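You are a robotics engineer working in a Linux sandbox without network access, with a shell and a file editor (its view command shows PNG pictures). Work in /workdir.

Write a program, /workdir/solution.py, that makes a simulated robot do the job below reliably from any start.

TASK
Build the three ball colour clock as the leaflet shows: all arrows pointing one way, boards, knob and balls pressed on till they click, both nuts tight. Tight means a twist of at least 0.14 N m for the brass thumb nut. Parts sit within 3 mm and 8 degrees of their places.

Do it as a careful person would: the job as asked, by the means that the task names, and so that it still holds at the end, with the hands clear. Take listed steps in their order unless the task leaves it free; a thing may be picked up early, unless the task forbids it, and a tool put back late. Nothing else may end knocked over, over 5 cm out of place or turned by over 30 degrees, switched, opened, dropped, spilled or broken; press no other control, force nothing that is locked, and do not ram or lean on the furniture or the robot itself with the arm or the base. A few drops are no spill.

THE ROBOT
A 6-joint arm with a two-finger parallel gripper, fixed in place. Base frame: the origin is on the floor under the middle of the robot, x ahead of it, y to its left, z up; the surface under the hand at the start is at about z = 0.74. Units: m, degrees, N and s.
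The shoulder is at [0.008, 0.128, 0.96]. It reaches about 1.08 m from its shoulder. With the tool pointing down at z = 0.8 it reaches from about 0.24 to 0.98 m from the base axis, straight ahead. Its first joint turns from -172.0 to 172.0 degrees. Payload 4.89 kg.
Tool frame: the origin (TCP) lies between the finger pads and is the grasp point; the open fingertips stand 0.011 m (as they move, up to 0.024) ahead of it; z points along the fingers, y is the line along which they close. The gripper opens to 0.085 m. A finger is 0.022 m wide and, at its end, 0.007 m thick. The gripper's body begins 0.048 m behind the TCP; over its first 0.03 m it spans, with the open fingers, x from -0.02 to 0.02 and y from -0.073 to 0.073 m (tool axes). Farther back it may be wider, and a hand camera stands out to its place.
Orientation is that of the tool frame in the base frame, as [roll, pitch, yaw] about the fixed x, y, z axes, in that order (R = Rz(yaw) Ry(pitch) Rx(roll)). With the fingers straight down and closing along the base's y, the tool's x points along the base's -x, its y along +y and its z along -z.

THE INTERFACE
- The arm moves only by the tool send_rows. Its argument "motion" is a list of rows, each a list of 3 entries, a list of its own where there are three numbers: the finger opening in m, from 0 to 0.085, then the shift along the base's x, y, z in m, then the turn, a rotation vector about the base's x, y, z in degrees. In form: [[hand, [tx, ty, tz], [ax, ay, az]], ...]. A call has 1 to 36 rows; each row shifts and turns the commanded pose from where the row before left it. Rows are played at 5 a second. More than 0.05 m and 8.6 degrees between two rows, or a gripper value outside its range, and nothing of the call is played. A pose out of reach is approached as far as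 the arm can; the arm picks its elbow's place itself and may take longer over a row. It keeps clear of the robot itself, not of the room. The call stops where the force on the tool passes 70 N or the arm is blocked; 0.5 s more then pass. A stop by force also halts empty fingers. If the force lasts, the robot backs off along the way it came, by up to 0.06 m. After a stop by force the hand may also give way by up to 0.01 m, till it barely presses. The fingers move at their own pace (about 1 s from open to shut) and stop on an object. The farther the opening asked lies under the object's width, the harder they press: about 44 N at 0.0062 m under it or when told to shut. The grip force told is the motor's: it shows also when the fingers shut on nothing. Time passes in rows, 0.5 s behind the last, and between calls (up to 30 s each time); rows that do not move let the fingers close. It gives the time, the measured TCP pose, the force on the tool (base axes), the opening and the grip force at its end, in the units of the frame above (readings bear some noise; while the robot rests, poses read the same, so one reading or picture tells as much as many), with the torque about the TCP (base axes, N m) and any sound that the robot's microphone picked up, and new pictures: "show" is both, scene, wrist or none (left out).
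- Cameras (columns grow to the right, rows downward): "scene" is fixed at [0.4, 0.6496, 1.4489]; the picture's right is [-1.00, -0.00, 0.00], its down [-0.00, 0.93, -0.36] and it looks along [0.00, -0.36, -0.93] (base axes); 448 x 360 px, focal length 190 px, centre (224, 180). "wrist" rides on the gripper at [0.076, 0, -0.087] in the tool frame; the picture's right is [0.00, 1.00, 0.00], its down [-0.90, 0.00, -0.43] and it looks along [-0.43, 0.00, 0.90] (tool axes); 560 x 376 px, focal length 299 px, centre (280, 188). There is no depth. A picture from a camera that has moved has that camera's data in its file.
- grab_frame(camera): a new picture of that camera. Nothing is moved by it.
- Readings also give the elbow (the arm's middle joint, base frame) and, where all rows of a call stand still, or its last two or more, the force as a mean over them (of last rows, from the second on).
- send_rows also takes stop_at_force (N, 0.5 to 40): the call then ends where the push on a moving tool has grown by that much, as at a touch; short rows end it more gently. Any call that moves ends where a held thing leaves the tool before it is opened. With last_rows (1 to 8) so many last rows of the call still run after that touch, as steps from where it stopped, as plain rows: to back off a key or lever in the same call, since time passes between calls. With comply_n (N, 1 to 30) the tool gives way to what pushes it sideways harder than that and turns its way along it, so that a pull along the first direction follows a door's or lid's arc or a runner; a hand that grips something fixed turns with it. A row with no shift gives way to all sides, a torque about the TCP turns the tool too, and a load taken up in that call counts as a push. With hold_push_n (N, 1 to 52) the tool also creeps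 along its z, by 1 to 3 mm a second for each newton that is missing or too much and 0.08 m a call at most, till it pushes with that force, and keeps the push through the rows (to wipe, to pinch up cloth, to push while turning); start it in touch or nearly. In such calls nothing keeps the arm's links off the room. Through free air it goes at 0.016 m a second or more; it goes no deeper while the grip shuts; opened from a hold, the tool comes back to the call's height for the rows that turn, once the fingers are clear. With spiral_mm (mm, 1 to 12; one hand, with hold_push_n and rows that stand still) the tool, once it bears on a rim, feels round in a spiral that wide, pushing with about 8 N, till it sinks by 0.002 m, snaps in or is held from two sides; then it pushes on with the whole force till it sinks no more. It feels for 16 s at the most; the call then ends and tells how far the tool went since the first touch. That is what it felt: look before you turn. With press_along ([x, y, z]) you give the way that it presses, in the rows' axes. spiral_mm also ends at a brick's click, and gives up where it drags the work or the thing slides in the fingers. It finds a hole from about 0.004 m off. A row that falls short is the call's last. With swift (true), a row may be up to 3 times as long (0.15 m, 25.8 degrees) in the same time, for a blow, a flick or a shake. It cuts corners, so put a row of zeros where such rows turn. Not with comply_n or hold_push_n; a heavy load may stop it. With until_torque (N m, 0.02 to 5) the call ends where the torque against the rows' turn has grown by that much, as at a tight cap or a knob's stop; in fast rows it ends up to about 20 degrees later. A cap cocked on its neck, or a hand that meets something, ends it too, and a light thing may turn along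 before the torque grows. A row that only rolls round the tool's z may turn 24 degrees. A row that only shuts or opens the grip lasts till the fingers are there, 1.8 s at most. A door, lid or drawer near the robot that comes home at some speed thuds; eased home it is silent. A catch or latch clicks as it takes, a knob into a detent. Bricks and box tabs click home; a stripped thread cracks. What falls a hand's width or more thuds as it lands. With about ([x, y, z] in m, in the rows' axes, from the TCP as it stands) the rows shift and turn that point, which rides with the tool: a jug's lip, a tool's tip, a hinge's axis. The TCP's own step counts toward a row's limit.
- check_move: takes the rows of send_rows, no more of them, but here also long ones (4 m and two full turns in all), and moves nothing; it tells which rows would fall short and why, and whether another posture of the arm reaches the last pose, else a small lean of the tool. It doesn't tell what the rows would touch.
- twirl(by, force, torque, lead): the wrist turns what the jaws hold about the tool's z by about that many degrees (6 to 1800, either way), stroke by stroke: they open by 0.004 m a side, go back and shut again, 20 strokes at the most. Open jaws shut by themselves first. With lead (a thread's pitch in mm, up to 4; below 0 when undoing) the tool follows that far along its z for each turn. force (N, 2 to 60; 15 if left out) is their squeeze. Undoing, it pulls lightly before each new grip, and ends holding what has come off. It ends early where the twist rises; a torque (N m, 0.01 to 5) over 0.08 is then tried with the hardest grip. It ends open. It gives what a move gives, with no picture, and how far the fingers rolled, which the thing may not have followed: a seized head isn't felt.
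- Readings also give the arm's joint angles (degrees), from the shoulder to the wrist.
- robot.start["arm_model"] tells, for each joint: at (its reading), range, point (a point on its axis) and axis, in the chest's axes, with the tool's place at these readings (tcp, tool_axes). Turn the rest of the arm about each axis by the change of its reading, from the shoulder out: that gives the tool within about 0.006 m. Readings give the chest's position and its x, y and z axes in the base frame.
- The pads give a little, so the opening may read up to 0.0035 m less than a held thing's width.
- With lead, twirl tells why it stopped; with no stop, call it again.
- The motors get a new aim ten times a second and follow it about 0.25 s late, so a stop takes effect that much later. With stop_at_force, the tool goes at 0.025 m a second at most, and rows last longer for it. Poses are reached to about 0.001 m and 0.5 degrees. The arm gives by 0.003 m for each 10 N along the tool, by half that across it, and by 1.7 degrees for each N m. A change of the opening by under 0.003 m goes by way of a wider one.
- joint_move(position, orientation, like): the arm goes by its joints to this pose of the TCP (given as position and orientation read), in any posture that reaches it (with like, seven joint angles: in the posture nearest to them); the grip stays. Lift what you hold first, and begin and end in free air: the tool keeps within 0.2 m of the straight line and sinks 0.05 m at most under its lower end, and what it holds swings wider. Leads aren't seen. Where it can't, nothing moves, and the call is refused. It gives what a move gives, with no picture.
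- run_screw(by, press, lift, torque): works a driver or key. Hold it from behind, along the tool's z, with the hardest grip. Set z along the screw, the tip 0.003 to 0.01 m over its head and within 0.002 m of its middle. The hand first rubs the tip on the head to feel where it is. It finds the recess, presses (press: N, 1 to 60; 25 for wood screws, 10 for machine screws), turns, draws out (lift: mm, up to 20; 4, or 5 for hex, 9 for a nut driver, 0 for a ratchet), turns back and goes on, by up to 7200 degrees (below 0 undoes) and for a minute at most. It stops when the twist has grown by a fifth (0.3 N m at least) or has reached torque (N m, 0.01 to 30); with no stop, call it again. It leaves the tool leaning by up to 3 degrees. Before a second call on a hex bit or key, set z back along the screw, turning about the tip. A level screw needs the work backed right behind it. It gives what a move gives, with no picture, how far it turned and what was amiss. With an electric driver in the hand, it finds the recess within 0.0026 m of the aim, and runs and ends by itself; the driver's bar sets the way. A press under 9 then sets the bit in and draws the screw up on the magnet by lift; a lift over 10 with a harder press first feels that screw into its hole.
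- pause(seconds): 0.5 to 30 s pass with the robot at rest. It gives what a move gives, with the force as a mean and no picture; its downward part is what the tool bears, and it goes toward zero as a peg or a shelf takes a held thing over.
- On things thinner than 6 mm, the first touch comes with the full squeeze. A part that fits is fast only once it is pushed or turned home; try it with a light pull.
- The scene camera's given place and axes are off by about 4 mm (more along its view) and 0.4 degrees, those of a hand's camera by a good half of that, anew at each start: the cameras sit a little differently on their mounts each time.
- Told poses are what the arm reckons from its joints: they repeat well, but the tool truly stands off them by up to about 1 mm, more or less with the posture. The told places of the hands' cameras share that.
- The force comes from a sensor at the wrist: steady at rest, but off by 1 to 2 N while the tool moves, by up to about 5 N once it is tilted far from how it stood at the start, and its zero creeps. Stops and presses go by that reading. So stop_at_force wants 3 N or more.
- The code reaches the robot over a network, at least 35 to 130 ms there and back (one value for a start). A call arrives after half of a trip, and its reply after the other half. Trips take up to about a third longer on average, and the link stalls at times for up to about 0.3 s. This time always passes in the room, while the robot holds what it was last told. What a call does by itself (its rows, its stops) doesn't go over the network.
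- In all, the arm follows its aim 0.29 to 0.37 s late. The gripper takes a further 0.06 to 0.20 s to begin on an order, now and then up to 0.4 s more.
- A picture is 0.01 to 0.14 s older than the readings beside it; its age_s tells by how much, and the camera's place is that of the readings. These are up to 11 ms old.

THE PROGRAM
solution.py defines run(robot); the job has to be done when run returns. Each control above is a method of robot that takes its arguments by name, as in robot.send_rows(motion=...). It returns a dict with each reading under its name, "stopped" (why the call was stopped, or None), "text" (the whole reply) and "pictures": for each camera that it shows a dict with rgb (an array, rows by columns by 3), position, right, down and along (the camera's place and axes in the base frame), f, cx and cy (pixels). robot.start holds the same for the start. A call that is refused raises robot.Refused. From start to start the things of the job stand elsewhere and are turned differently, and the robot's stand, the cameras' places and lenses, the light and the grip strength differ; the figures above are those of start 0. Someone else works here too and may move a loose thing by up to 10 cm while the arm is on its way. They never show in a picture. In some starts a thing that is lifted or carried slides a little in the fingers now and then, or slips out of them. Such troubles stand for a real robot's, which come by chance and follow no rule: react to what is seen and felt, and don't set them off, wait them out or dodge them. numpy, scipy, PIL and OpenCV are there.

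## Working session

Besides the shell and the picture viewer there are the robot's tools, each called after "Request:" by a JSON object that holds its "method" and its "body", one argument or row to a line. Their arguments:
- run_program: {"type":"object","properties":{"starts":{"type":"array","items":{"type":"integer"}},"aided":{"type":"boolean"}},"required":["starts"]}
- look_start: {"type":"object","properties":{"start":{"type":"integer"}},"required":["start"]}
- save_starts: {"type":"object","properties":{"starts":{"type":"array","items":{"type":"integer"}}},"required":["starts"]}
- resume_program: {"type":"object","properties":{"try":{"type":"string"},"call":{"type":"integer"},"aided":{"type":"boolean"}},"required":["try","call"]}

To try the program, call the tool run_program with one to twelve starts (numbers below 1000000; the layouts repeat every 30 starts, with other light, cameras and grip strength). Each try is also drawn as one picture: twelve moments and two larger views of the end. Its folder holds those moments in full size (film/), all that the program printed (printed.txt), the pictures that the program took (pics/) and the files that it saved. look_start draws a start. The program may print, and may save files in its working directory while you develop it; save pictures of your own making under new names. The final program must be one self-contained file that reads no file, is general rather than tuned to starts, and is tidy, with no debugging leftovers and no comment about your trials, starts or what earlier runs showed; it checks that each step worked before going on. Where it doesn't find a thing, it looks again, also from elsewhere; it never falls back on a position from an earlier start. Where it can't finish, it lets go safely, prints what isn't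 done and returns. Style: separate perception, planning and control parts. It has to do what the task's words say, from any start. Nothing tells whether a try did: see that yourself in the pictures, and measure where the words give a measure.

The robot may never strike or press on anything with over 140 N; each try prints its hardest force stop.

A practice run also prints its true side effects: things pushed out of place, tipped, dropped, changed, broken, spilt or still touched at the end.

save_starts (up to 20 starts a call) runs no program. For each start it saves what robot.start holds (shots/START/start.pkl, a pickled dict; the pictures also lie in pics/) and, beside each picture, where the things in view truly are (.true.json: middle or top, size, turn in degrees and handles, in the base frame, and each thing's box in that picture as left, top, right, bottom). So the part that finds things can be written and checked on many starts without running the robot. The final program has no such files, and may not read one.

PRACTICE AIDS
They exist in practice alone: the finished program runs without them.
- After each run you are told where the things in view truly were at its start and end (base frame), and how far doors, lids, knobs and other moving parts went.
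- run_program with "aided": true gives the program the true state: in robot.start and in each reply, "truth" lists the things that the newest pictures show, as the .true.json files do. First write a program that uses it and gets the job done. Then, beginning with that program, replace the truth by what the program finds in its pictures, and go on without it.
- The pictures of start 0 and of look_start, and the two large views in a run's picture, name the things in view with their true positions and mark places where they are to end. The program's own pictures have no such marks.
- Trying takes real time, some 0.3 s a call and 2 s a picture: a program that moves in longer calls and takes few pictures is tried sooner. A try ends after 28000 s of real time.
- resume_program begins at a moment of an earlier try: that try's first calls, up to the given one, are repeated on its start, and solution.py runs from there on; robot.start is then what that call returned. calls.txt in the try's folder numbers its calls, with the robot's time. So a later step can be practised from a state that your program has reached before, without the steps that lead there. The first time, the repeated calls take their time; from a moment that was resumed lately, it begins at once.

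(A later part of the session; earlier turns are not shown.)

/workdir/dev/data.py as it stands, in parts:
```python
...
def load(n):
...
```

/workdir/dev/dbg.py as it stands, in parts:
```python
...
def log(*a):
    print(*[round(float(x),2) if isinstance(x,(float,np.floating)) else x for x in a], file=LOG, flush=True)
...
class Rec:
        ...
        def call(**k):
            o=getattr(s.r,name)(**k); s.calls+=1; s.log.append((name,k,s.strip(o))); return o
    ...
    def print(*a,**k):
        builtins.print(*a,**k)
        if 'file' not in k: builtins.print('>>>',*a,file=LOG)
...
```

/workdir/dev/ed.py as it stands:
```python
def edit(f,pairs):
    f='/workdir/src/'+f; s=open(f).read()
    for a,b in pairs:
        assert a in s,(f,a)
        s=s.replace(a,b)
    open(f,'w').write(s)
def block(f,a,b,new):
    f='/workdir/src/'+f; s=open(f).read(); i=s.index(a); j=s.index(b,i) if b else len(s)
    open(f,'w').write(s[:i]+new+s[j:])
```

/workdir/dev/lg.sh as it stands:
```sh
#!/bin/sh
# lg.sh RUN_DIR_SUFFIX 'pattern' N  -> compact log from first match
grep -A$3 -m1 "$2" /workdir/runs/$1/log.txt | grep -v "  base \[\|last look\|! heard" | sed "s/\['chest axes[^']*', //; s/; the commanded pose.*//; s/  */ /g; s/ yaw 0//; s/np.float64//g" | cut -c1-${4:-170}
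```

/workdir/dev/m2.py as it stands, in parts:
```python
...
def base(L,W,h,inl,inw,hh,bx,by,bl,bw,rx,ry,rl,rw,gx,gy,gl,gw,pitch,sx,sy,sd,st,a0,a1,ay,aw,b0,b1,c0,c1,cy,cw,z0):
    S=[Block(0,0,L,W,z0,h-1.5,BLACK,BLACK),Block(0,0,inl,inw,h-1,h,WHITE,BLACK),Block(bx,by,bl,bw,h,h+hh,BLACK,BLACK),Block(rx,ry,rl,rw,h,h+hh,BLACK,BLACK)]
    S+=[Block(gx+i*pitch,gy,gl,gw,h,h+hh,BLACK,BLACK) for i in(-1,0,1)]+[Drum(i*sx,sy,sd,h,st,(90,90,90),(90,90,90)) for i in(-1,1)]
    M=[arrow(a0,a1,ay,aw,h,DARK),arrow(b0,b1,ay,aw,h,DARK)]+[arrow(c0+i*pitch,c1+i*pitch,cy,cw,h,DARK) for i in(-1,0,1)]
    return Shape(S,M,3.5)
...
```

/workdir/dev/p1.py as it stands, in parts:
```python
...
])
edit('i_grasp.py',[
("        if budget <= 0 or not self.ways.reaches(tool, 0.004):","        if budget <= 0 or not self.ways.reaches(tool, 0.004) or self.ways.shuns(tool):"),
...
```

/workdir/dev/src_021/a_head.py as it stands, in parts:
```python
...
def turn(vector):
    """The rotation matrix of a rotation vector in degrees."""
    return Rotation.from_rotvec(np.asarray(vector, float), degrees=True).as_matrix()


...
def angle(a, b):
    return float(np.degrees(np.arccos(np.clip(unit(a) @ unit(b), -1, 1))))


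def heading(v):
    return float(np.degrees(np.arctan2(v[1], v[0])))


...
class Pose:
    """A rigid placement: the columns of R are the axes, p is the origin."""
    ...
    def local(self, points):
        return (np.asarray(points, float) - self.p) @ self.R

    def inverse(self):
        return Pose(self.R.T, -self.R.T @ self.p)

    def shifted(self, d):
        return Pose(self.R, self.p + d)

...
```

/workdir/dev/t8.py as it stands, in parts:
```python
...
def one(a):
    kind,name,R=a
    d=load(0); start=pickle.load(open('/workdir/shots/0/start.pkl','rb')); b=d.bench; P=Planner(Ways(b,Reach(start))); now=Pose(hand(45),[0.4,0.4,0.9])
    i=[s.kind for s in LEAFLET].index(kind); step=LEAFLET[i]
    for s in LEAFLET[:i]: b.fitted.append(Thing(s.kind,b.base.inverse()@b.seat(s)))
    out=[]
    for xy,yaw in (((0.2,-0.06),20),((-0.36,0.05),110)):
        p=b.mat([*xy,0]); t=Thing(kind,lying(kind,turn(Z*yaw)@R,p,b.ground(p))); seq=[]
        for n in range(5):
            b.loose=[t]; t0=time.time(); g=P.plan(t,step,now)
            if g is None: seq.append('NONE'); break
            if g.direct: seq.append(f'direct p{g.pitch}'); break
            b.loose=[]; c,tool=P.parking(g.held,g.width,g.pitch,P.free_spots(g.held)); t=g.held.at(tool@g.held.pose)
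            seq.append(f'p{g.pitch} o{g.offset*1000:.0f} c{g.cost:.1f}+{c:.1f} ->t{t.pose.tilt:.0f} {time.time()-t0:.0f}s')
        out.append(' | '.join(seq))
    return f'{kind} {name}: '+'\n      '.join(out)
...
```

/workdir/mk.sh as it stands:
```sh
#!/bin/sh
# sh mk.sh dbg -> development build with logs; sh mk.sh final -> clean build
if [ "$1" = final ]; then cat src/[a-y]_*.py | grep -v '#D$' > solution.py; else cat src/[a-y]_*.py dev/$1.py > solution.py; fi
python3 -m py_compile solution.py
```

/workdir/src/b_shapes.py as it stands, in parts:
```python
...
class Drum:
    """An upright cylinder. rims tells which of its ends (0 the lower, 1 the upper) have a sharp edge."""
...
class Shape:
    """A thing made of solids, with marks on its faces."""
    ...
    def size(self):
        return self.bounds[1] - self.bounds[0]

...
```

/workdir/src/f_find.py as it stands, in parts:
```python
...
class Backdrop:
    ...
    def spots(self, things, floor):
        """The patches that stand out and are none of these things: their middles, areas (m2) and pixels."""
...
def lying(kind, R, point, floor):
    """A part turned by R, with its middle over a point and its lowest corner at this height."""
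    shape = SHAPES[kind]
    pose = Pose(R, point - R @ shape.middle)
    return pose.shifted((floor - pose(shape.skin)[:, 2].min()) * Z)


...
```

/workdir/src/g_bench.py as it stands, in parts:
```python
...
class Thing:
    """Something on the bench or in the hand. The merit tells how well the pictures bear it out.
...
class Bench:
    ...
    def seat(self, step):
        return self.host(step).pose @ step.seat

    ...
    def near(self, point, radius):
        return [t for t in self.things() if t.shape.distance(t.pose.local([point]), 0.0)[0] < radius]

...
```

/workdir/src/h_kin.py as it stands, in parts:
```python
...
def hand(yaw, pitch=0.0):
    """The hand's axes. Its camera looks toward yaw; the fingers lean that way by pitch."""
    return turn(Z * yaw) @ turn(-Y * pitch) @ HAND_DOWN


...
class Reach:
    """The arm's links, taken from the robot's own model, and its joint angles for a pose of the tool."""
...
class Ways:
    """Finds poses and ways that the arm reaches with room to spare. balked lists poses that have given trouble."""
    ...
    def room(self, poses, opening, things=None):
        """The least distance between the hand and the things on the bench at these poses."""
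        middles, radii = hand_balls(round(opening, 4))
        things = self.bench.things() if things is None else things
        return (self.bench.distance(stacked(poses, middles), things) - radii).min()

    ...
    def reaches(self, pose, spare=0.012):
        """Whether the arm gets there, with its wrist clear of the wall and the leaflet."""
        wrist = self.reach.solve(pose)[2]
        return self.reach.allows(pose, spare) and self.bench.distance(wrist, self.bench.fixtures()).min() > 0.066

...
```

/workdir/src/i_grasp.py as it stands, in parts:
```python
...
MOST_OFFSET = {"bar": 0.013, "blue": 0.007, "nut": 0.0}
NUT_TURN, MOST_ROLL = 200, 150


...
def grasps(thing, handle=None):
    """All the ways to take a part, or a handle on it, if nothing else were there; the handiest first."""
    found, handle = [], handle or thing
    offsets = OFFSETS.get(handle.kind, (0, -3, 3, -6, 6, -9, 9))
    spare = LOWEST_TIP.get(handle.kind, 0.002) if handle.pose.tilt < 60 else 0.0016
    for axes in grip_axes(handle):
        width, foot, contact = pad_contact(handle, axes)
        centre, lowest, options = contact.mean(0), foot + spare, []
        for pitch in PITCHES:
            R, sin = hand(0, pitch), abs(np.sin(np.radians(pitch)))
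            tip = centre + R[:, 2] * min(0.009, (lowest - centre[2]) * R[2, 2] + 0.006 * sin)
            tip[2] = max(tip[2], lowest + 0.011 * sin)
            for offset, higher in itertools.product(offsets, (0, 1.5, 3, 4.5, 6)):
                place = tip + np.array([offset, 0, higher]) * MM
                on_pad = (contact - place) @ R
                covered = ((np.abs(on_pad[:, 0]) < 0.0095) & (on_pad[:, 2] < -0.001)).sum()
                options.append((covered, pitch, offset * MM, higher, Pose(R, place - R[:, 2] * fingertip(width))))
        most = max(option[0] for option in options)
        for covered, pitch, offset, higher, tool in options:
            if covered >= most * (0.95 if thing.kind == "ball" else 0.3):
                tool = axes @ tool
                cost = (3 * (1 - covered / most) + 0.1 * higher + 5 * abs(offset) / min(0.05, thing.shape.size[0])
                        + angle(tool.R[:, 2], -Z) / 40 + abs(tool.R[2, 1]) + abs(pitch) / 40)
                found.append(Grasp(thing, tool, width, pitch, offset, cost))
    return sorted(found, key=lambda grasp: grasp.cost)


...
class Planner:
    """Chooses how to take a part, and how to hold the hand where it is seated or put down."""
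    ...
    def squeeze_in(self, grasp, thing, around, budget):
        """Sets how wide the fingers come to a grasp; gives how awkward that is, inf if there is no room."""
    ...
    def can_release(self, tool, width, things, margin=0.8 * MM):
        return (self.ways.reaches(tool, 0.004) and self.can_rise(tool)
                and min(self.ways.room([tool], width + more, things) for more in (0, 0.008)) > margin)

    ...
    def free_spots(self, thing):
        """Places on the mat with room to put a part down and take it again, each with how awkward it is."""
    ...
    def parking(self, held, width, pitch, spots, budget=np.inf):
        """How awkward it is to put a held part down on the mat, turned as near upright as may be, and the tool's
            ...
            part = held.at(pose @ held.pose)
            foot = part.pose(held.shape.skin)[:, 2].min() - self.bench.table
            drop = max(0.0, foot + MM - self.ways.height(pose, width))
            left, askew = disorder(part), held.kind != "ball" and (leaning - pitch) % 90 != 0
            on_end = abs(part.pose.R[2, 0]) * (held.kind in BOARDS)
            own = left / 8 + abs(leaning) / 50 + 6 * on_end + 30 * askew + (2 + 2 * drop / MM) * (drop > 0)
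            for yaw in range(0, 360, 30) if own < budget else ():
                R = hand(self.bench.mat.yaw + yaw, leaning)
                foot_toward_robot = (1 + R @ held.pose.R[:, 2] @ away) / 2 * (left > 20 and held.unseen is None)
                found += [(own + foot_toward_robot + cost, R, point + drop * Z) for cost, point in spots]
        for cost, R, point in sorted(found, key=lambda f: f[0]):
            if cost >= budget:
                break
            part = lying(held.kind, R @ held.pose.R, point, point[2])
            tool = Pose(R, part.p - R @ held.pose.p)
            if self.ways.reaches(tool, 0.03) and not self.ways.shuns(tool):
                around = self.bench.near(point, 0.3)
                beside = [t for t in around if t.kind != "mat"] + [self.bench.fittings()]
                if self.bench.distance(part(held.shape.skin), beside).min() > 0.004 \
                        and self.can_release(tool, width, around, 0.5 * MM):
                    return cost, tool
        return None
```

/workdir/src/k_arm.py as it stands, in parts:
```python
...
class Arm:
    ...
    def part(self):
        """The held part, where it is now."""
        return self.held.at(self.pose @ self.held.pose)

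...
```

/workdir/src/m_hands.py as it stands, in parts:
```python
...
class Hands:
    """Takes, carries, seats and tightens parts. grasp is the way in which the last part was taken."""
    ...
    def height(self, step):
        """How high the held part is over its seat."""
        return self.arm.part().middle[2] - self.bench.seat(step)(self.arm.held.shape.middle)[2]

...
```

```bash
cd /workdir/dev; export OMP_NUM_THREADS=1; cat > s8.py <<'E'
from t2 import *
import collections
kind='knob'
d=load(0); start=pickle.load(open('/workdir/shots/0/start.pkl','rb')); b=d.bench; P=Planner(Ways(b,Reach(start))); now=Pose(hand(45),[0.4,0.4,0.9])
i=[s.kind for s in LEAFLET].index(kind); step=LEAFLET[i]
for s in LEAFLET[:i]: b.fitted.append(Thing(s.kind,b.base.inverse()@b.seat(s)))
print('base',b.mat.local(b.base.p),b.base.yaw-b.mat.yaw)
t=Thing(kind,lying(kind,turn(90*X),b.mat([0,0,0]),0.748)); spots=P.free_spots(t); print([(round(c,2),b.mat.local(p)[:2].round(2)) for c,p in spots])
for c,p in spots[:4]:
  for yaw in range(0,360,45):
    t=Thing(kind,lying(kind,turn(Z*(yaw+b.mat.yaw))@turn(90*Y),p,0.748)); b.loose=[t]; res=collections.Counter()
    for g in grasps(t):
        if g.pitch in (25,35,-55,-65) and angle((Pose(hand(0,g.pitch+(90 if g.pitch<0 else -90)))@g.held.pose).R[:,2],Z)<10:
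            pk=P.parking(g.held,g.width,g.pitch,spots,6)
            if pk:
                r='reach' if not P.ways.reaches(g.tool,0.004) else 'ok' if P.squeeze_in(g,t,b.near(t.middle,0.3),9)<9 else 'room'
                res[(g.pitch,r)]+=1
    print(b.mat.local(p)[:2].round(2),'top toward',yaw,dict(res))
E
timeout 500 python3 s8.py
```

```text
base [0.001 0.051 0.007] -0.18726475053593106
[(np.float64(0.0), array([ 0. , -0.1])), (np.float64(0.02), array([ 0.14, -0.1 ])), (np.float64(0.02), array([-0.13, -0.09])), (np.float64(0.03), array([ 0.18, -0.1 ])), (np.float64(0.03), array([-0.18, -0.09])), (np.float64(0.04), array([ 0.23, -0.1 ])), (np.float64(0.05), array([-0.22, -0.09])), (np.float64(0.06), array([ 0.27, -0.1 ])), (np.float64(0.07), array([ 0.17, -0.05])), (np.float64(0.07), array([-0.27, -0.09]))]
[ 0.  -0.1] top toward 0 {(-65, 'ok'): 2}
[ 0.  -0.1] top toward 45 {(-65, 'ok'): 2}
[ 0.  -0.1] top toward 90 {(-65, 'room'): 2}
[ 0.  -0.1] top toward 135 {(-65, 'ok'): 2}
[ 0.  -0.1] top toward 180 {(-65, 'ok'): 2}
[ 0.  -0.1] top toward 225 {(-65, 'reach'): 2}
[ 0.  -0.1] top toward 270 {(-65, 'reach'): 2}
[ 0.  -0.1] top toward 315 {(-65, 'reach'): 2}
[ 0.14 -0.1 ] top toward 0 {(-65, 'ok'): 2}
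[ 0.14 -0.1 ] top toward 45 {(-65, 'ok'): 2}
[ 0.14 -0.1 ] top toward 90 {(-65, 'room'): 2}
[ 0.14 -0.1 ] top toward 135 {(-65, 'ok'): 2}
[ 0.14 -0.1 ] top toward 180 {(-65, 'reach'): 2}
[ 0.14 -0.1 ] top toward 225 {(-65, 'reach'): 2}
[ 0.14 -0.1 ] top toward 270 {(-65, 'reach'): 2}
[ 0.14 -0.1 ] top toward 315 {(-65, 'ok'): 2}
[-0.13 -0.09] top toward 0 {(-65, 'ok'): 2}
[-0.13 -0.09] top toward 45 {(-65, 'room'): 2}
[-0.13 -0.09] top toward 90 {(-65, 'ok'): 2}
[-0.13 -0.09] top toward 135 {(-65, 'ok'): 2}
[-0.13 -0.09] top toward 180 {(-65, 'ok'): 2}
[-0.13 -0.09] top toward 225 {(-65, 'ok'): 2}
[-0.13 -0.09] top toward 270 {(-65, 'reach'): 2}
[-0.13 -0.09] top toward 315 {(-65, 'room'): 2}
[ 0.18 -0.1 ] top toward 0 {(-65, 'ok'): 2}
[ 0.18 -0.1 ] top toward 45 {(-65, 'ok'): 2}
[ 0.18 -0.1 ] top toward 90 {(-65, 'ok'): 2}
[ 0.18 -0.1 ] top toward 135 {(-65, 'room'): 2}
[ 0.18 -0.1 ] top toward 180 {(-65, 'reach'): 2}
[ 0.18 -0.1 ] top toward 225 {(-65, 'reach'): 2}
[ 0.18 -0.1 ] top toward 270 {(-65, 'reach'): 2}
[ 0.18 -0.1 ] top toward 315 {(-65, 'ok'): 2}
```

```bash
cd /workdir/dev; export OMP_NUM_THREADS=1; cat > p3.py <<'E'
from ed import *
edit('i_grasp.py',[
("NUT_TURN, MOST_ROLL = 200, 150\n","GRIPPED_AS = {\"knob\": Shape([Drum(0, 0, 17.2, 0, 14, ORANGE)], [], 1.0)}\nNUT_TURN, MOST_ROLL = 200, 150\n"),
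("    found, handle = [], handle or thing\n","    found, handle = [], handle or Thing(thing.kind, thing.pose, GRIPPED_AS.get(thing.kind))\n"),
('''                foot_toward_robot = (1 + R @ held.pose.R[:, 2] @ away) / 2 * (left > 20 and held.unseen is None)
                found += [(own + foot_toward_robot + cost, R, point + drop * Z) for cost, point in spots]
''','''                top_away = (1 + R @ held.pose.R[:, 2] @ away) / 2 * (left > 20 and held.unseen is None)
                found += [(own + top_away + cost, R, point + drop * Z) for cost, point in spots]
'''),
('''                        and self.can_release(tool, width, around, 0.5 * MM):
                    return cost, tool
        return None
''','''                        and self.can_release(tool, width, around, 0.5 * MM) and self.can_right(held.at(part), beside):
                    return cost, tool
        return None

    def can_right(self, thing, beside):
        """Whether the hand can come to a part that lies on its side in the way that it needs to stand it up."""
        if not 45 < thing.pose.tilt < 135 or thing.unseen is not None:
            return True
        tool = Pose(hand(heading(-thing.pose.R[:, 2]), 25), thing.middle + 0.01 * Z)
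        return self.ways.reaches(tool) and self.ways.room([tool], min(WIDE, thing.shape.size[0] + 0.012), beside) > 0.002
'''),
])
E
python3 p3.py; (timeout 550 python3 t8.py knob nut; timeout 400 python3 t3.py) 2>&1 | cut -c1-220
```

```text
knob side: p25 o-9 c5.9+1.3 ->t0 135s | direct p0
      p25 o-9 c5.9+1.3 ->t0 185s | direct p0
knob over: p-65 o3 c4.9+16.9 ->t90 86s | p25 o-9 c6.0+1.3 ->t0 164s | direct p0
      p-65 o3 c4.9+16.9 ->t90 63s | p25 o-9 c6.0+1.3 ->t0 146s | direct p0
nut side: p25 o-6 c3.2+1.3 ->t0 4s | direct p0
      p25 o-6 c3.2+1.3 ->t0 6s | direct p0
nut over: p25 o-3 c3.8+12.6 ->t90 27s | p25 o-6 c3.1+1.3 ->t0 7s | direct p0
      p25 o-3 c3.8+12.6 ->t90 19s | p25 o-6 c3.1+1.3 ->t0 7s | direct p0
0 t=12 ['bar/0 [0. 0. 0.] 0.49']
15 t=9 []
1 t=15 [('hole', 97, 97)]
2 t=7 [('hole', 180, 180), ('hole', 180, 180)]
3 t=6 []
4 t=13 []
7 t=8 []
9 t=8 []
10 t=7 ['green/0 [  0. 180.   1.] 0.43']
14 t=13 ['ball/0 [2. 0. 0.] 0.50']
16 t=12 []
19 t=11 [('hole', 97, None)]
22 t=7 []
29 t=7 [('hole', 127, 130)]
blue 13 merit [0.69 0.75 0.77] err med [0.6 0.3 0. ]
ball 42 merit [0.5  0.61 0.68] err med [0.6 0.  0. ]
red 14 merit [0.68 0.75 0.79] err med [0.6 0.2 0. ]
green 40 merit [0.43 0.58 0.61] err med [0.7 0.3 0. ]
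nut 28 merit [0.6  0.7  0.78] err med [0.5 0.  0. ]
knob 14 merit [0.73 0.79 0.86] err med [0.7 0.  0.1]
spacer 28 merit [0.52 0.67 0.71] err med [0.5 0.  0. ]
bar 14 merit [0.49 0.64 0.73] err med [0.4 0.1 0.5]
```

```bash
cd /workdir/dev; export OMP_NUM_THREADS=1; cat > s9.py <<'E'
from t2 import *
import cProfile,pstats
kind='knob'
d=load(0); start=pickle.load(open('/workdir/shots/0/start.pkl','rb')); b=d.bench; P=Planner(Ways(b,Reach(start))); now=Pose(hand(45),[0.4,0.4,0.9])
i=[s.kind for s in LEAFLET].index(kind); step=LEAFLET[i]
for s in LEAFLET[:i]: b.fitted.append(Thing(s.kind,b.base.inverse()@b.seat(s)))
t=Thing(kind,lying(kind,turn(20*Z)@turn(90*X),b.mat([0.2,-0.06,0]),0.748)); b.loose=[t]
G=grasps(t); print(len(G)); spots=P.free_spots(t); n=0
for g in G:
    if g.pitch in (25,35,-55,-65) and angle((Pose(hand(0,g.pitch+(90 if g.pitch<0 else -90)))@g.held.pose).R[:,2],Z)<10 and g.cost<6.5:
        t0=time.time(); pk=P.parking(g.held,g.width,g.pitch,spots,11)
        pose=Pose(hand(0,g.pitch+(90 if g.pitch<0 else -90)),b.table*Z); part=g.held.at(pose@g.held.pose)
        print(g.pitch,round(g.offset*1000),round(g.cost,1),pk and round(pk[0],1),round(time.time()-t0,1),'gap',round(1000*(P.ways.height(pose,g.width)-part.pose(part.shape.skin)[:,2].min()+b.table),1)); n+=1
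        if n>14: break
E
timeout 500 python3 s9.py
```

```text
1041
25 0 1.6 None 0.0 gap -6.7
25 0 2.4 None 0.0 gap -6.7
35 0 2.5 None 0.0 gap -7.2
25 3 2.7 None 0.0 gap -9.7
25 -3 3.0 None 0.0 gap -3.7
25 0 3.3 None 0.0 gap -6.7
25 3 3.3 None 0.0 gap -9.7
35 0 3.3 None 0.0 gap -7.2
35 3 3.5 None 0.0 gap -10.2
-55 0 3.6 None 0.0 gap -6.6
25 -3 3.8 None 0.0 gap -3.7
35 -3 3.9 None 0.0 gap -4.2
-65 0 3.9 None 0.0 gap -5.2
35 0 4.1 None 0.0 gap -7.2
25 6 4.1 None 0.0 gap -12.7
```

```bash
cd /workdir/dev; export OMP_NUM_THREADS=1; cat > p4.py <<'E'
from ed import *
edit('i_grasp.py',[
("thing.middle + 0.01 * Z)\n        return self.ways.reaches(tool) and self.ways.room([tool], min(WIDE, thing.shape.size[0] + 0.012), beside) > 0.002",
 "thing.middle + 0.02 * Z)\n        opening = min(WIDE, thing.shape.size[0] + 0.012)\n        return self.ways.reaches(tool) and self.ways.room([tool], opening, beside) > 0.002"),
])
E
python3 p4.py; timeout 550 python3 t8.py knob 2>&1 | cut -c1-220; grep -n "aided\|truth" dbg.py | head -3
```

```text
knob side: p25 o-9 c5.9+1.3 ->t0 7s | direct p0
      p25 o-9 c5.9+1.3 ->t0 6s | direct p0
knob over: p25 o-6 c4.6+12.6 ->t90 34s | p25 o-9 c6.0+1.3 ->t0 6s | direct p0
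      p25 o-6 c4.6+12.6 ->t90 32s | p25 o-9 c5.9+1.3 ->t0 8s | direct p0
8:def against_truth(arm, thing):
10:    c=[t for t in arm.truth if NAMES.get(t['name'].split()[0])==thing.kind]
```

```bash
cd /workdir/dev; cat dbg.py > drop.py; cat >> drop.py <<'E'
RNG=np.random.default_rng(0)
DROPS={'middle green board':1,'knob':2,'left spacer':1,'right spacer':1,'left nut':2,'right nut':1}
_aim=Hands.aim
def aim(self, step):
    arm,b=self.arm,self.bench
    if DROPS.get(step.name):
        n=DROPS[step.name]; DROPS[step.name]-=1
        rng=np.random.default_rng(int(abs(b.base.p[0])*1e4)+len(b.fitted)*7+n)
        p=b.base([rng.uniform(-0.09,0.09),rng.uniform(-0.05,0.01),0]) if n%2 else b.mat([rng.choice([-1,1])*rng.uniform(0.15,0.25),rng.uniform(-0.1,0.0),0])
        pose=Pose(arm.pose.R,[p[0],p[1],arm.pose.p[2]]); pose=pose.shifted((0.064-self.ways.height(pose,arm.width,arm.held))*Z)
        try:
            self.go(pose)
        except Trouble: return _aim(self,step)
        log('  DROP at base',b.base.local(p)*1000)
        d=[0.008,0.004,0]; w=arm.width+0.008
        arm.call('send_rows',motion=[[w,d,[0,0,4]]]*3+[[0.0,[0,0,0],[0,0,0]]]*2)
        arm.pose=arm.pose
    return _aim(self, step)
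Hands.aim=aim
E
cd ..; sh mk.sh drop; python3 dev/chk.py 2>&1 | tail -4
```

```text
undefined set()
unused ['RNG', '_']
unknown attrs set()
long [1107, 1728, 2287, 2295, 2301, 2304, 2306, 2322, 2331, 2332] lines 2341
```

Request:
{"method": "run_program", "body": {
  "starts": [93,98,101],
  "aided": true
}}

```text
start 93: the program ran to its end; ended at 773 s after 343 calls; force stops 0; side effects: none; picture: runs/023_start93/film.png
truly, at the start (base frame, m): clock kit base middle [0.552, 0.524, 0.768], turned -134.0 degrees; black ball bar middle [0.449, 0.377, 0.762], turned -33.0 degrees; cream spacer middle [0.297, 0.525, 0.757], turned -38.0 degrees; blue controller board middle [0.393, 0.605, 0.76], turned -173.0 degrees; green lamp board middle [0.274, 0.717, 0.747], turned 107.0 degrees; green lamp board middle [0.458, 0.641, 0.755], turned 150.0 degrees; orange setting knob middle [0.537, 0.666, 0.747], turned -66.0 degrees; brass thumb nut middle [0.602, 0.254, 0.755], turned -146.0 degrees; brass thumb nut middle [0.675, 0.217, 0.755], turned -179.0 degrees; white diffuser ball middle [0.721, 0.448, 0.768], turned -25.0 degrees; white diffuser ball middle [0.657, 0.373, 0.768], turned 162.0 degrees; white diffuser ball middle [0.629, 0.179, 0.768], turned -116.0 degrees; grey project board middle [0.526, 0.467, 0.749], turned -45.0 degrees
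truly, at the end (base frame, m): clock kit base middle [0.552, 0.524, 0.768], turned -134.0 degrees; black ball bar middle [0.449, 0.377, 0.762], turned -33.0 degrees; cream spacer middle [0.213, 0.511, 0.749], turned -49.0 degrees; cream spacer middle [0.297, 0.525, 0.757], turned -38.0 degrees; blue controller board middle [0.554, 0.572, 0.768], turned -134.0 degrees; red timekeeper board middle [0.488, 0.503, 0.763], turned -134.0 degrees; green lamp board middle [0.606, 0.537, 0.763], turned -134.0 degrees; green lamp board middle [0.574, 0.504, 0.764], turned -133.0 degrees; green lamp board middle [0.542, 0.47, 0.764], turned -134.0 degrees; orange setting knob middle [0.623, 0.641, 0.749], turned 173.0 degrees; white diffuser ball middle [0.721, 0.448, 0.768], turned -25.0 degrees; white diffuser ball middle [0.657, 0.373, 0.768], turned 162.0 degrees; white diffuser ball middle [0.629, 0.179, 0.768], turned -116.0 degrees; colour clock leaflet middle [0.806, 0.65, 0.873], turned -33.0 degrees; grey project board middle [0.526, 0.467, 0.749], turned -45.0 degrees
middle green board: the part slipped out of the fingers
knob: the part slipped out of the fingers
knob: the part slipped out of the fingers
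knob: there is no way to take the part
knob: there is no way to take the part
knob: there is no way to take the part
knob: there is no way to take the part
Not done: knob, left spacer, right spacer, bar, left nut, right nut, left ball, middle ball, right ball
cpu 114 calls 343

start 98: the program ran to its end; ended at 2842 s after 1184 calls; force stops 0; side effects: none; picture: runs/023_start98/film.png
truly, at the start (base frame, m): clock kit base middle [0.397, 0.543, 0.769], turned -24.0 degrees; black ball bar middle [0.213, 0.424, 0.753], turned -36.0 degrees; blue controller board middle [0.218, 0.667, 0.76], turned 49.0 degrees; red timekeeper board middle [0.0, 0.686, 0.746], turned -27.0 degrees; green lamp board middle [0.077, 0.588, 0.755], turned -23.0 degrees; green lamp board middle [0.125, 0.651, 0.755], turned 135.0 degrees; green lamp board middle [0.325, 0.687, 0.755], turned -44.0 degrees; orange setting knob middle [0.178, 0.858, 0.747], turned -112.0 degrees; brass thumb nut middle [0.552, 0.32, 0.755], turned 95.0 degrees; brass thumb nut middle [0.662, 0.367, 0.756], turned 22.0 degrees; white diffuser ball middle [0.368, 0.293, 0.768], turned 130.0 degrees; white diffuser ball middle [0.445, 0.348, 0.768], turned 126.0 degrees; white diffuser ball middle [0.502, 0.416, 0.768], turned 146.0 degrees; grey project board middle [0.349, 0.502, 0.749], turned -45.0 degrees
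truly, at the end (base frame, m): clock kit base middle [0.397, 0.543, 0.769], turned -24.0 degrees; black ball bar middle [0.409, 0.57, 0.782], turned 156.0 degrees; blue controller board middle [0.352, 0.528, 0.77], turned -24.0 degrees; red timekeeper board middle [0.439, 0.489, 0.763], turned -24.0 degrees; orange setting knob middle [0.371, 0.519, 0.78], turned -60.0 degrees; brass thumb nut middle [0.497, 0.531, 0.788], turned 67.0 degrees; brass thumb nut middle [0.322, 0.609, 0.788], turned -105.0 degrees; white diffuser ball middle [0.451, 0.551, 0.801], turned -141.0 degrees; white diffuser ball middle [0.368, 0.589, 0.801], turned -28.0 degrees; white diffuser ball middle [0.409, 0.57, 0.801], turned -5.0 degrees; grey project board middle [0.349, 0.502, 0.749], turned -45.0 degrees; colour clock leaflet middle [0.591, 0.728, 0.873], turned -39.0 degrees
middle green board: the part slipped out of the fingers
knob: the part slipped out of the fingers
knob: the part slipped out of the fingers
left spacer: the part slipped out of the fingers
right spacer: the part slipped out of the fingers
left nut: the part slipped out of the fingers
left nut: the part slipped out of the fingers
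right nut: the part slipped out of the fingers
left ball: the part doesn't go on
middle ball: the part doesn't go on
The clock is built.
cpu 389 calls 1184

start 101: the program ran to its end; ended at 2525 s after 1032 calls; force stops 0; side effects: none; picture: runs/023_start101/film.png
truly, at the start (base frame, m): clock kit base middle [0.455, 0.608, 0.769], turned -45.0 degrees; black ball bar middle [0.362, 0.515, 0.765], turned -45.0 degrees; cream spacer middle [0.308, 0.459, 0.749], turned -54.0 degrees; blue controller board middle [0.097, 0.689, 0.758], turned -6.0 degrees; red timekeeper board middle [0.232, 0.827, 0.754], turned -170.0 degrees; green lamp board middle [0.525, 0.694, 0.747], turned -172.0 degrees; green lamp board middle [0.17, 0.75, 0.755], turned -155.0 degrees; green lamp board middle [0.48, 0.735, 0.747], turned -64.0 degrees; orange setting knob middle [0.256, 0.476, 0.747], turned 179.0 degrees; brass thumb nut middle [0.646, 0.477, 0.755], turned 134.0 degrees; brass thumb nut middle [0.569, 0.248, 0.747], turned -50.0 degrees; white diffuser ball middle [0.384, 0.371, 0.76], turned 166.0 degrees; white diffuser ball middle [0.689, 0.422, 0.768], turned -94.0 degrees; white diffuser ball middle [0.571, 0.509, 0.768], turned 132.0 degrees; grey project board middle [0.42, 0.573, 0.749], turned -45.0 degrees
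truly, at the end (base frame, m): clock kit base middle [0.455, 0.608, 0.769], turned -45.0 degrees; black ball bar middle [0.476, 0.63, 0.782], turned 135.0 degrees; blue controller board middle [0.408, 0.61, 0.77], turned -45.0 degrees; red timekeeper board middle [0.475, 0.543, 0.763], turned -45.0 degrees; orange setting knob middle [0.422, 0.596, 0.78], turned -133.0 degrees; brass thumb nut middle [0.408, 0.697, 0.788], turned -76.0 degrees; white diffuser ball middle [0.476, 0.63, 0.801], turned -22.0 degrees; white diffuser ball middle [0.443, 0.662, 0.801], turned -158.0 degrees; white diffuser ball middle [0.508, 0.597, 0.801], turned 179.0 degrees; grey project board middle [0.42, 0.573, 0.749], turned -45.0 degrees; colour clock leaflet middle [0.695, 0.747, 0.873], turned -49.0 degrees
middle green board: the fingers didn't close on the part
middle green board: the part slipped out of the fingers
knob: the part slipped out of the fingers
knob: the part slipped out of the fingers
left spacer: the part slipped out of the fingers
right spacer: the part slipped out of the fingers
bar: the part slipped out of the fingers
left nut: the part slipped out of the fingers
left nut: the part slipped out of the fingers
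right nut: the part slipped out of the fingers
right nut: the fingers didn't close on the part
right nut: there is no way to take the part
right nut: the nut doesn't meet its thread
The clock is built.
cpu 288 calls 1032
```

```bash
cd /workdir/dev; ./lg.sh 023_start93 "^middle green board t" 60 190 | grep -v "^  touch\|^  press\|held" | head -50; echo; ./lg.sh 023_start101 "^right nut t" 80 190 | grep -v "^  press\|twirl\|tighten" | head -50
```

```text
middle green board t = 229.6 call 111
 inspect green -> green 0.62 tilt 0 T: [ 0.1 1. -1.1] tilt 0
 grasp direct pitch 0 off 0.0 cost 0.0 margin 6.0 at [-0.36 -0. 0.01]
 gripped 20.1 19.8 39.8 [0.2, 1.0, 1.1] [-0.29 0. -0.3 ]
 DROP at base [-79.02 -10.53 -0. ]
>>> middle green board: the part slipped out of the fingers
trace []
search [('bar', 0.73, 4), ('ball', 0.63, 0), ('ball', 0.62, 0), ('ball', 0.62, 0), ('green', 0.66, 0), ('nut', 0.8, 0), ('nut', 0.8, 0), ('knob', 0.73, 0), ('spacer', 0.78, 0), ('spacer', 0.
middle green board t = 292.2 call 141
 inspect green -> green 0.6 tilt 3 T: [ 0.3 0.3 -0.5] yaw -0 tilt 0
 grasp direct pitch 0 off -0.0 cost 1.11 margin 6.0 at [-0.02 0.19 0.01]
 gripped 30.7 30.8 39.8 [0.3, 0.0, 1.0] [ 0.07 -0. 0.64]
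 touch 4.5 entry 8.0 [0.5, 0.5, -0.3]
 press 11 [0.8, -0.5, 0.8] stopped in row 12: t
 measured 0.15 0.8 2.32 0.7 fast True T: [ 0.2 0.4 -0.4] yaw -0 tilt 2
right green board t = 352.2 call 169
 inspect green -> green 0.63 tilt 0 T: [-0. 0.3 -1.1] tilt 0
 grasp direct pitch 0 off 0.0 cost 0.0 margin 6.0 at [-0.17 0.08 0.01]
 gripped 20.1 19.8 39.9 [0.7, 0.5, 0.4] [-0.23 -0. 0.16]
 touch 4.2 entry 8.0 [0.7, 1.1, 0.5]
 press 11 [0.1, 1.2, 1.0] stopped in row 11: t
 measured 0.18 0.61 2.72 0.57 fast True T: [0.3 0.4 0. ] tilt 0
knob t = 422.2 call 201
 inspect knob -> knob 0.74 tilt 1 T: [0.3 0.5 0.8] tilt 0
 grasp direct pitch -8 off 0.0 cost 2.06 margin 6.0 at [-0.13 0.15 0.01]
 gripped 17.7 17.1 39.6 [0.8, 1.0, 1.0] [0.42 0. 0.37]
 DROP at base [ 132.71 -151.74 -8.68]
>>> knob: the part slipped out of the fingers
trace []
search [('bar', 0.73, 4), ('ball', 0.63, 0), ('ball', 0.62, 0), ('ball', 0.62, 0), ('nut', 0.8, 0), ('nut', 0.8, 0), ('spacer', 0.78, 0), ('spacer', 0.59, 0), ('knob', 0.77, 9)]
knob t = 477.9 call 230
 inspect knob -> knob 0.79 tilt 90 T: [ 0.2 -0.1 0.6] tilt 89
 grasp staged pitch 25 off -0.01 cost 5.94 margin 6.0 at [-0.16 -0.03 0.02]
 gripped 16.7 16.9 39.7 [0.4, -0.3, 1.3] [-0.06 -0. 0.13]
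 park 1.6 [-0.13 -0.08 0.03] [46. 46. 0.] tilt 2.68
 inspect knob -> knob 0.93 tilt 180 T: [0.5 0.2 0.8] tilt 180
 grasp staged pitch 25 off -0.01 cost 4.59 margin 6.0 at [-0.15 -0.08 0.02]
 gripped 16.7 17.2 39.6 [0.4, 2.0, -0.1] [-0.64 -0. -0.12]

right nut t = 1654.1 call 723
stock [('ball', 0.7, 0), ('ball', 0.67, 0), ('ball', 0.62, 0), ('nut', 0.89, 0)]
 inspect nut -> nut 0.88 tilt 0 T: [ 0.2 -0. 0.2] tilt 0
 grasp direct pitch 0 off 0.0 cost 0.0 margin 6.0 at [-0.2 -0.09 0.02]
 gripped 22.0 21.1 21.4 [-0.8, 0.0, -0.1] [-0.34 -0. 0.43]
 held [-0.14 0.15 0.25 0.12 0.77 -0. ] 0.71 w 22.0 T: [-0.7 -0.1 -0.1] tilt 0
 DROP at base [34.13 5.72 -0. ]
>>> right nut: the part slipped out of the fingers
trace [(array([-39., 57., 5.]), 135), (array([18., 20., 5.]), 115), (array([32., 53., 5.]), 70)]
search [('ball', 0.7, 0), ('ball', 0.67, 0), ('ball', 0.62, 0), ('nut', 0.6, 79)]
right nut t = 1746.2 call 772
 inspect nut -> nut 0.48 tilt 86 T: [-1.6 2.3 -1.5] tilt 137
 inspect nut -> nut 0.42 tilt 84 T: [-1.5 2.3 -1.6] tilt 137
 inspect nut -> knob 0.41 tilt 1 T: [ -3.9 -45.6 -23.3] tilt 0
stock [('ball', 0.65, 0), ('ball', 0.66, 0), ('ball', 0.65, 0), ('nut', 0.56, 0)]
 inspect nut -> nut 0.44 tilt 3 T: [ 1. 0.6 -5.5] tilt 137
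 inspect nut -> nut 0.4 tilt 1 T: [ 0.8 0.8 -5.1] tilt 137
 inspect nut -> nut 0.4 tilt 90 T: [ 2.7 -0.9 -2.6] tilt 137
 grasp staged pitch 8 off -0.01 cost 4.2 margin 6.0 at [ 0.01 -0.02 0.02]
 gripped 22.0 14.0 20.6 [-0.5, 0.1, 0.4] [-0.04 -0. -0.24]
>>> right nut: the fingers didn't close on the part
right nut t = 1877.7 call 810
 inspect nut -> nut 0.49 tilt 8 T: [ 1.6 0.8 -4. ] tilt 140
 inspect nut -> nut 0.46 tilt 12 T: [ 1.8 0.8 -3.7] tilt 140
 inspect nut -> nut 0.45 tilt 86 T: [ 1.2 2.9 -1. ] tilt 140
 no grasp at [ 0.01 -0.02 0.02]
>>> right nut: there is no way to take the part
right nut t = 1906.5 call 818
 inspect nut -> nut 0.64 tilt 34 T: [ 1.8 1.7 -2.8] tilt 140
 grasp direct pitch 0 off 0.0 cost 2.8 margin 6.0 at [ 0.01 -0.02 0.02]
 gripped 21.6 21.1 21.3 [-1.0, 0.9, -1.0] [-0.25 0. 0.69]
 held [-0.47 0.1 -0.3 0.33 -3.45 0.04] 0.7 w 21.6 T: [ 1.9 2. -3.1] tilt 140
 held [ 0.18 -0.06 0.13 -0.04 -0.16 -0.01] 0.45 w 21.6 T: [-0. -0.4 -3.9] tilt 177
 touch -2.0 entry 10.0 [-0.6, 0.0, -0.5]
>>> right nut: the nut doesn't meet its thread
 park 0.5 [-0. -0.1 0.04] [0. 0. 0.] tilt 3.63
 held [-0.2 0.01 0.23 0.01 0.57 0. ] 0.46 w 21.6 T: [ 0.8 -0.3 -4.2] tilt 174
right nut t = 1985.4 call 847
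 inspect nut -> nut 0.75 tilt 180 T: [0.3 0.1 0.8] tilt 180
 grasp staged pitch 25 off -0.0 cost 3.82 margin 6.0 at [ 0. -0.1 0.02]
 gripped 21.6 21.1 21.0 [-0.7, 0.7, -0.1] [ 0.22 -0. -1.06]
 held [ 0.52 0.12 0.42 0.05 -4.1 -0.05] 0.7 w 21.6 T: [-0.2 -0.6 1.2] tilt 180
 park 13.1 [ 0.24 -0.07 0.03] [-46. 46. 0.] tilt 94.1
 held [-0.15 0.05 0.19 -0.01 -0.56 0.01] 0.66 w 21.6 T: [0.1 0.8 0.4] tilt 90
 inspect nut -> nut 0.76 tilt 91 T: [ 0.3 -0.1 0.3] tilt 90
 grasp staged pitch 25 off -0.01 cost 3.17 margin 6.0 at [ 0.24 -0.09 0.02]
 gripped 21.1 21.1 20.8 [-0.8, 0.5, -0.9] [0.46 0. 0.55]
 held [-0.14 0.12 0.45 0.05 -0.79 0.26] 0.68 w 21.1 T: [ 0. 0.7 -0.1] tilt 90
 park 1.4 [ 0.02 -0.09 0.03] [17. 63. 0.] tilt 0.84
 held [ 0.43 -0. 0.12 0.01 2.24 0.04] 0.97 w 21.1 T: [-0.2 0.6 0.1] tilt 1
```

```bash
cd /workdir/dev; ./lg.sh 023_start101 "^middle green board t" 8 190; grep -h -A7 "DROP" ../runs/023_start{98,101}/log.txt | grep "DROP\|trace\|inspect" | sed 's/array//g; s/  */ /g; s/ yaw 0//' | cut -c1-140
```

```text
middle green board t = 251.0 call 115
 inspect green -> green 0.57 tilt 0 T: [-0.7 -0.5 -0.2] tilt 0
 grasp direct pitch 0 off 0.0 cost 2.52 margin 6.0 at [-0.01 0.16 0.01]
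 gripped 0.0 30.8 11.5 [-2.2, -1.0, 11.5] [ 0.33 -0. -0.24]
>>> middle green board: the fingers didn't close on the part
middle green board t = 286.5 call 132
 inspect green -> green 0.63 tilt 0 T: [ 0.5 0.1 -0.9] yaw 1 tilt 0
 grasp direct pitch 0 off 0.0 cost 0.0 margin 6.0 at [-0.3 -0.05 0.01]
 DROP at base [-31.1 1.24 0. ]
trace [(([-33., 12., 6.]), 1207)]
 inspect green -> green 0.65 tilt 22 T: [-0.8 -0.4 -1.3] yaw 1 tilt 22
 DROP at base [ 185.57 -148.43 -6.98]
trace []
 inspect knob -> spacer 0.71 tilt 0 T: [-0.1 0.1 -0.9] tilt 0
 DROP at base [-55.93 -34.64 0. ]
trace [(([-54., -35., 6.]), 673), (([ 66., -30., 6.]), 191), (([-14., -58., 6.]), 78)]
 inspect knob -> knob 0.48 tilt 90 T: [ 0.4 -0. -0.4] tilt 89
 inspect knob -> knob 0.44 tilt 90 T: [ 0.4 0.1 -0.4] tilt 89
 DROP at base [-32.18 -19.21 -0. ]
trace [(([-29., -16., 6.]), 692)]
 inspect spacer -> spacer 0.69 tilt 1 T: [-0.2 -0. 0.1] tilt 0
 DROP at base [-60.72 9.31 -0. ]
trace [(([-60., 16., 6.]), 400)]
 inspect spacer -> spacer 0.66 tilt 0 T: [-0.3 -0.6 -1.1] tilt 0
 DROP at base [ 118.01 -167.56 -6.96]
trace [(([-11., -15., 6.]), 78)]
 inspect nut -> nut 0.72 tilt 9 T: [ 0.3 0.3 -1.2] tilt 8
 DROP at base [-66.78 -34.41 0. ]
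trace [(([ -3., -18., 6.]), 521), (([98., 47., 6.]), 401)]
 inspect nut -> nut 0.76 tilt 180 T: [-0.1 -0.5 -0.3] tilt 180
 DROP at base [-5.61 5.26 0. ]
trace [(([-8., 13., 6.]), 1740)]
 inspect nut -> nut 0.42 tilt 168 T: [ 0. -1.7 -3.3] tilt 90
 inspect nut -> nut 0.42 tilt 166 T: [ 0.1 -1.7 -2.9] tilt 90
 DROP at base [-37.48 -21.82 0. ]
trace [(([-83., -6., 5.]), 1280)]
 inspect green -> green 0.44 tilt 162 T: [-0.9 1.1 1.7] yaw -1 tilt 151
 inspect green -> green 0.42 tilt 169 T: [-0.7 1.1 0.1] tilt 151
 DROP at base [ 178.06 -130.58 -7.57]
trace []
 inspect green -> green 0.18 tilt 180 T: [ -73. -151.8 -11.2] yaw 88 tilt 1
 inspect knob -> knob 0.95 tilt 0 T: [-0.1 0.3 0.8] tilt 0
 DROP at base [-13.82 -38.52 0. ]
trace [(([ 27., -29., 5.]), 468)]
 inspect knob -> knob 0.78 tilt 0 T: [-0.4 -0.1 0.2] tilt 0
 DROP at base [-10.64 -18.26 -0. ]
trace [(([-10., -9., 5.]), 976)]
 inspect spacer -> spacer 0.54 tilt 0 T: [-0.1 0.3 0.6] tilt 0
 inspect spacer -> spacer 0.57 tilt 0 T: [-0.1 0.3 0.1] tilt 0
 DROP at base [-10.64 -18.26 -0. ]
trace [(([-5., -8., 5.]), 577)]
 inspect spacer -> spacer 0.66 tilt 1 T: [0.2 0. 0.8] tilt 0
 DROP at base [-197.13 -147.23 -7.55]
trace [(([49., 19., 5.]), 120), (([69., 62., 5.]), 82)]
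 inspect nut -> nut 0.76 tilt 0 T: [ 0.5 0. -0. ] tilt 0
 DROP at base [ 18.54 -35.73 0. ]
trace [(([ 17., -30., 5.]), 766), (([105., 51., 5.]), 224)]
 inspect nut -> nut 0.62 tilt 0 T: [-0. -0.1 -0.1] tilt 0
 DROP at base [34.13 5.72 -0. ]
trace [(([-39., 57., 5.]), 135), (([18., 20., 5.]), 115), (([32., 53., 5.]), 70)]
 inspect nut -> nut 0.48 tilt 86 T: [-1.6 2.3 -1.5] tilt 137
 inspect nut -> nut 0.42 tilt 84 T: [-1.5 2.3 -1.6] tilt 137
```

```bash
cd /workdir/dev; for s in 93 98 101; do ls -l --time-style=full-iso ../runs/023_start$s/pics | awk 'NR==2||NR==3{print $7}' | head -1;  ls -l --time-style=full-iso ../runs/023_start$s/ | awk '/log.txt|calls.txt|film.png/{print $7,$9}'; ls ../runs/023_start$s/pics/*.png | wc -l; done; ./lg.sh 023_start93 "^knob t" 90 190 | grep -v "^  touch\|^  press\|held" | tail -32 | cut -c1-170
```

```text
00:00:00.000000000
00:00:00.000000000 calls.txt
00:00:00.000000000 film.png
17:42:15.098507637 log.txt
98
00:00:00.000000000
00:00:00.000000000 calls.txt
00:00:00.000000000 film.png
18:25:37.718390756 log.txt
311
00:00:00.000000000
00:00:00.000000000 calls.txt
00:00:00.000000000 film.png
18:16:46.106414630 log.txt
287
 grasp staged pitch 25 off -0.01 cost 4.59 margin 6.0 at [-0.15 -0.08 0.02]
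 gripped 16.7 17.2 39.6 [0.4, 2.0, -0.1] [-0.64 -0. -0.12]
 park 12.5 [-0.15 -0.06 0.03] [-46. 46. 0.] tilt 89.77
 inspect knob -> knob 0.75 tilt 88 T: [-0.4 0.2 1. ] tilt 89
 grasp staged pitch 25 off -0.01 cost 5.91 margin 6.0 at [-0.15 -0.08 0.02]
 gripped 16.7 17.3 39.7 [0.0, 1.7, -0.2] [ 0.54 0. -0.36]
 park 1.6 [-0.13 -0.08 0.03] [46. 46. 0.] tilt 2.13
 inspect knob -> knob 0.92 tilt 1 T: [0.6 0.2 0.8] tilt 0
 grasp direct pitch 0 off 0.0 cost 0.02 margin 6.0 at [-0.15 -0.08 0.02]
 gripped 16.7 17.0 39.4 [-0.1, 0.9, 0.8] [ 0.22 0. -0.08]
 DROP at base [-68.79 -35.26 0. ]
>>> knob: the part slipped out of the fingers
trace []
search [('bar', 0.73, 4), ('ball', 0.63, 0), ('ball', 0.62, 0), ('ball', 0.62, 0), ('nut', 0.8, 0), ('nut', 0.8, 0), ('spacer', 0.78, 0), ('spacer', 0.59, 0), ('knob', 0.
knob t = 731.1 call 326
 inspect knob -> knob 0.83 tilt 93 T: [ 0. 1.1 -0.5] tilt 90
 no grasp at [-0.06 0.19 0.01]
>>> knob: there is no way to take the part
knob t = 740.4 call 330
 inspect knob -> knob 0.8 tilt 90 T: [-0. 0.6 0.5] tilt 90
 no grasp at [-0.05 0.19 0.01]
>>> knob: there is no way to take the part
knob t = 748.9 call 334
 inspect knob -> knob 0.77 tilt 92 T: [-0. 0.9 -0.1] tilt 90
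 no grasp at [-0.06 0.19 0.01]
>>> knob: there is no way to take the part
knob t = 760.0 call 338
 inspect knob -> knob 0.75 tilt 90 T: [-0.1 0.6 -0.5] tilt 90
 no grasp at [-0.05 0.19 0.01]
>>> knob: there is no way to take the part
>>> Not done: knob, left spacer, right spacer, bar, left nut, right nut, left ball, middle ball, right ball
>>> cpu 114 calls 343
```

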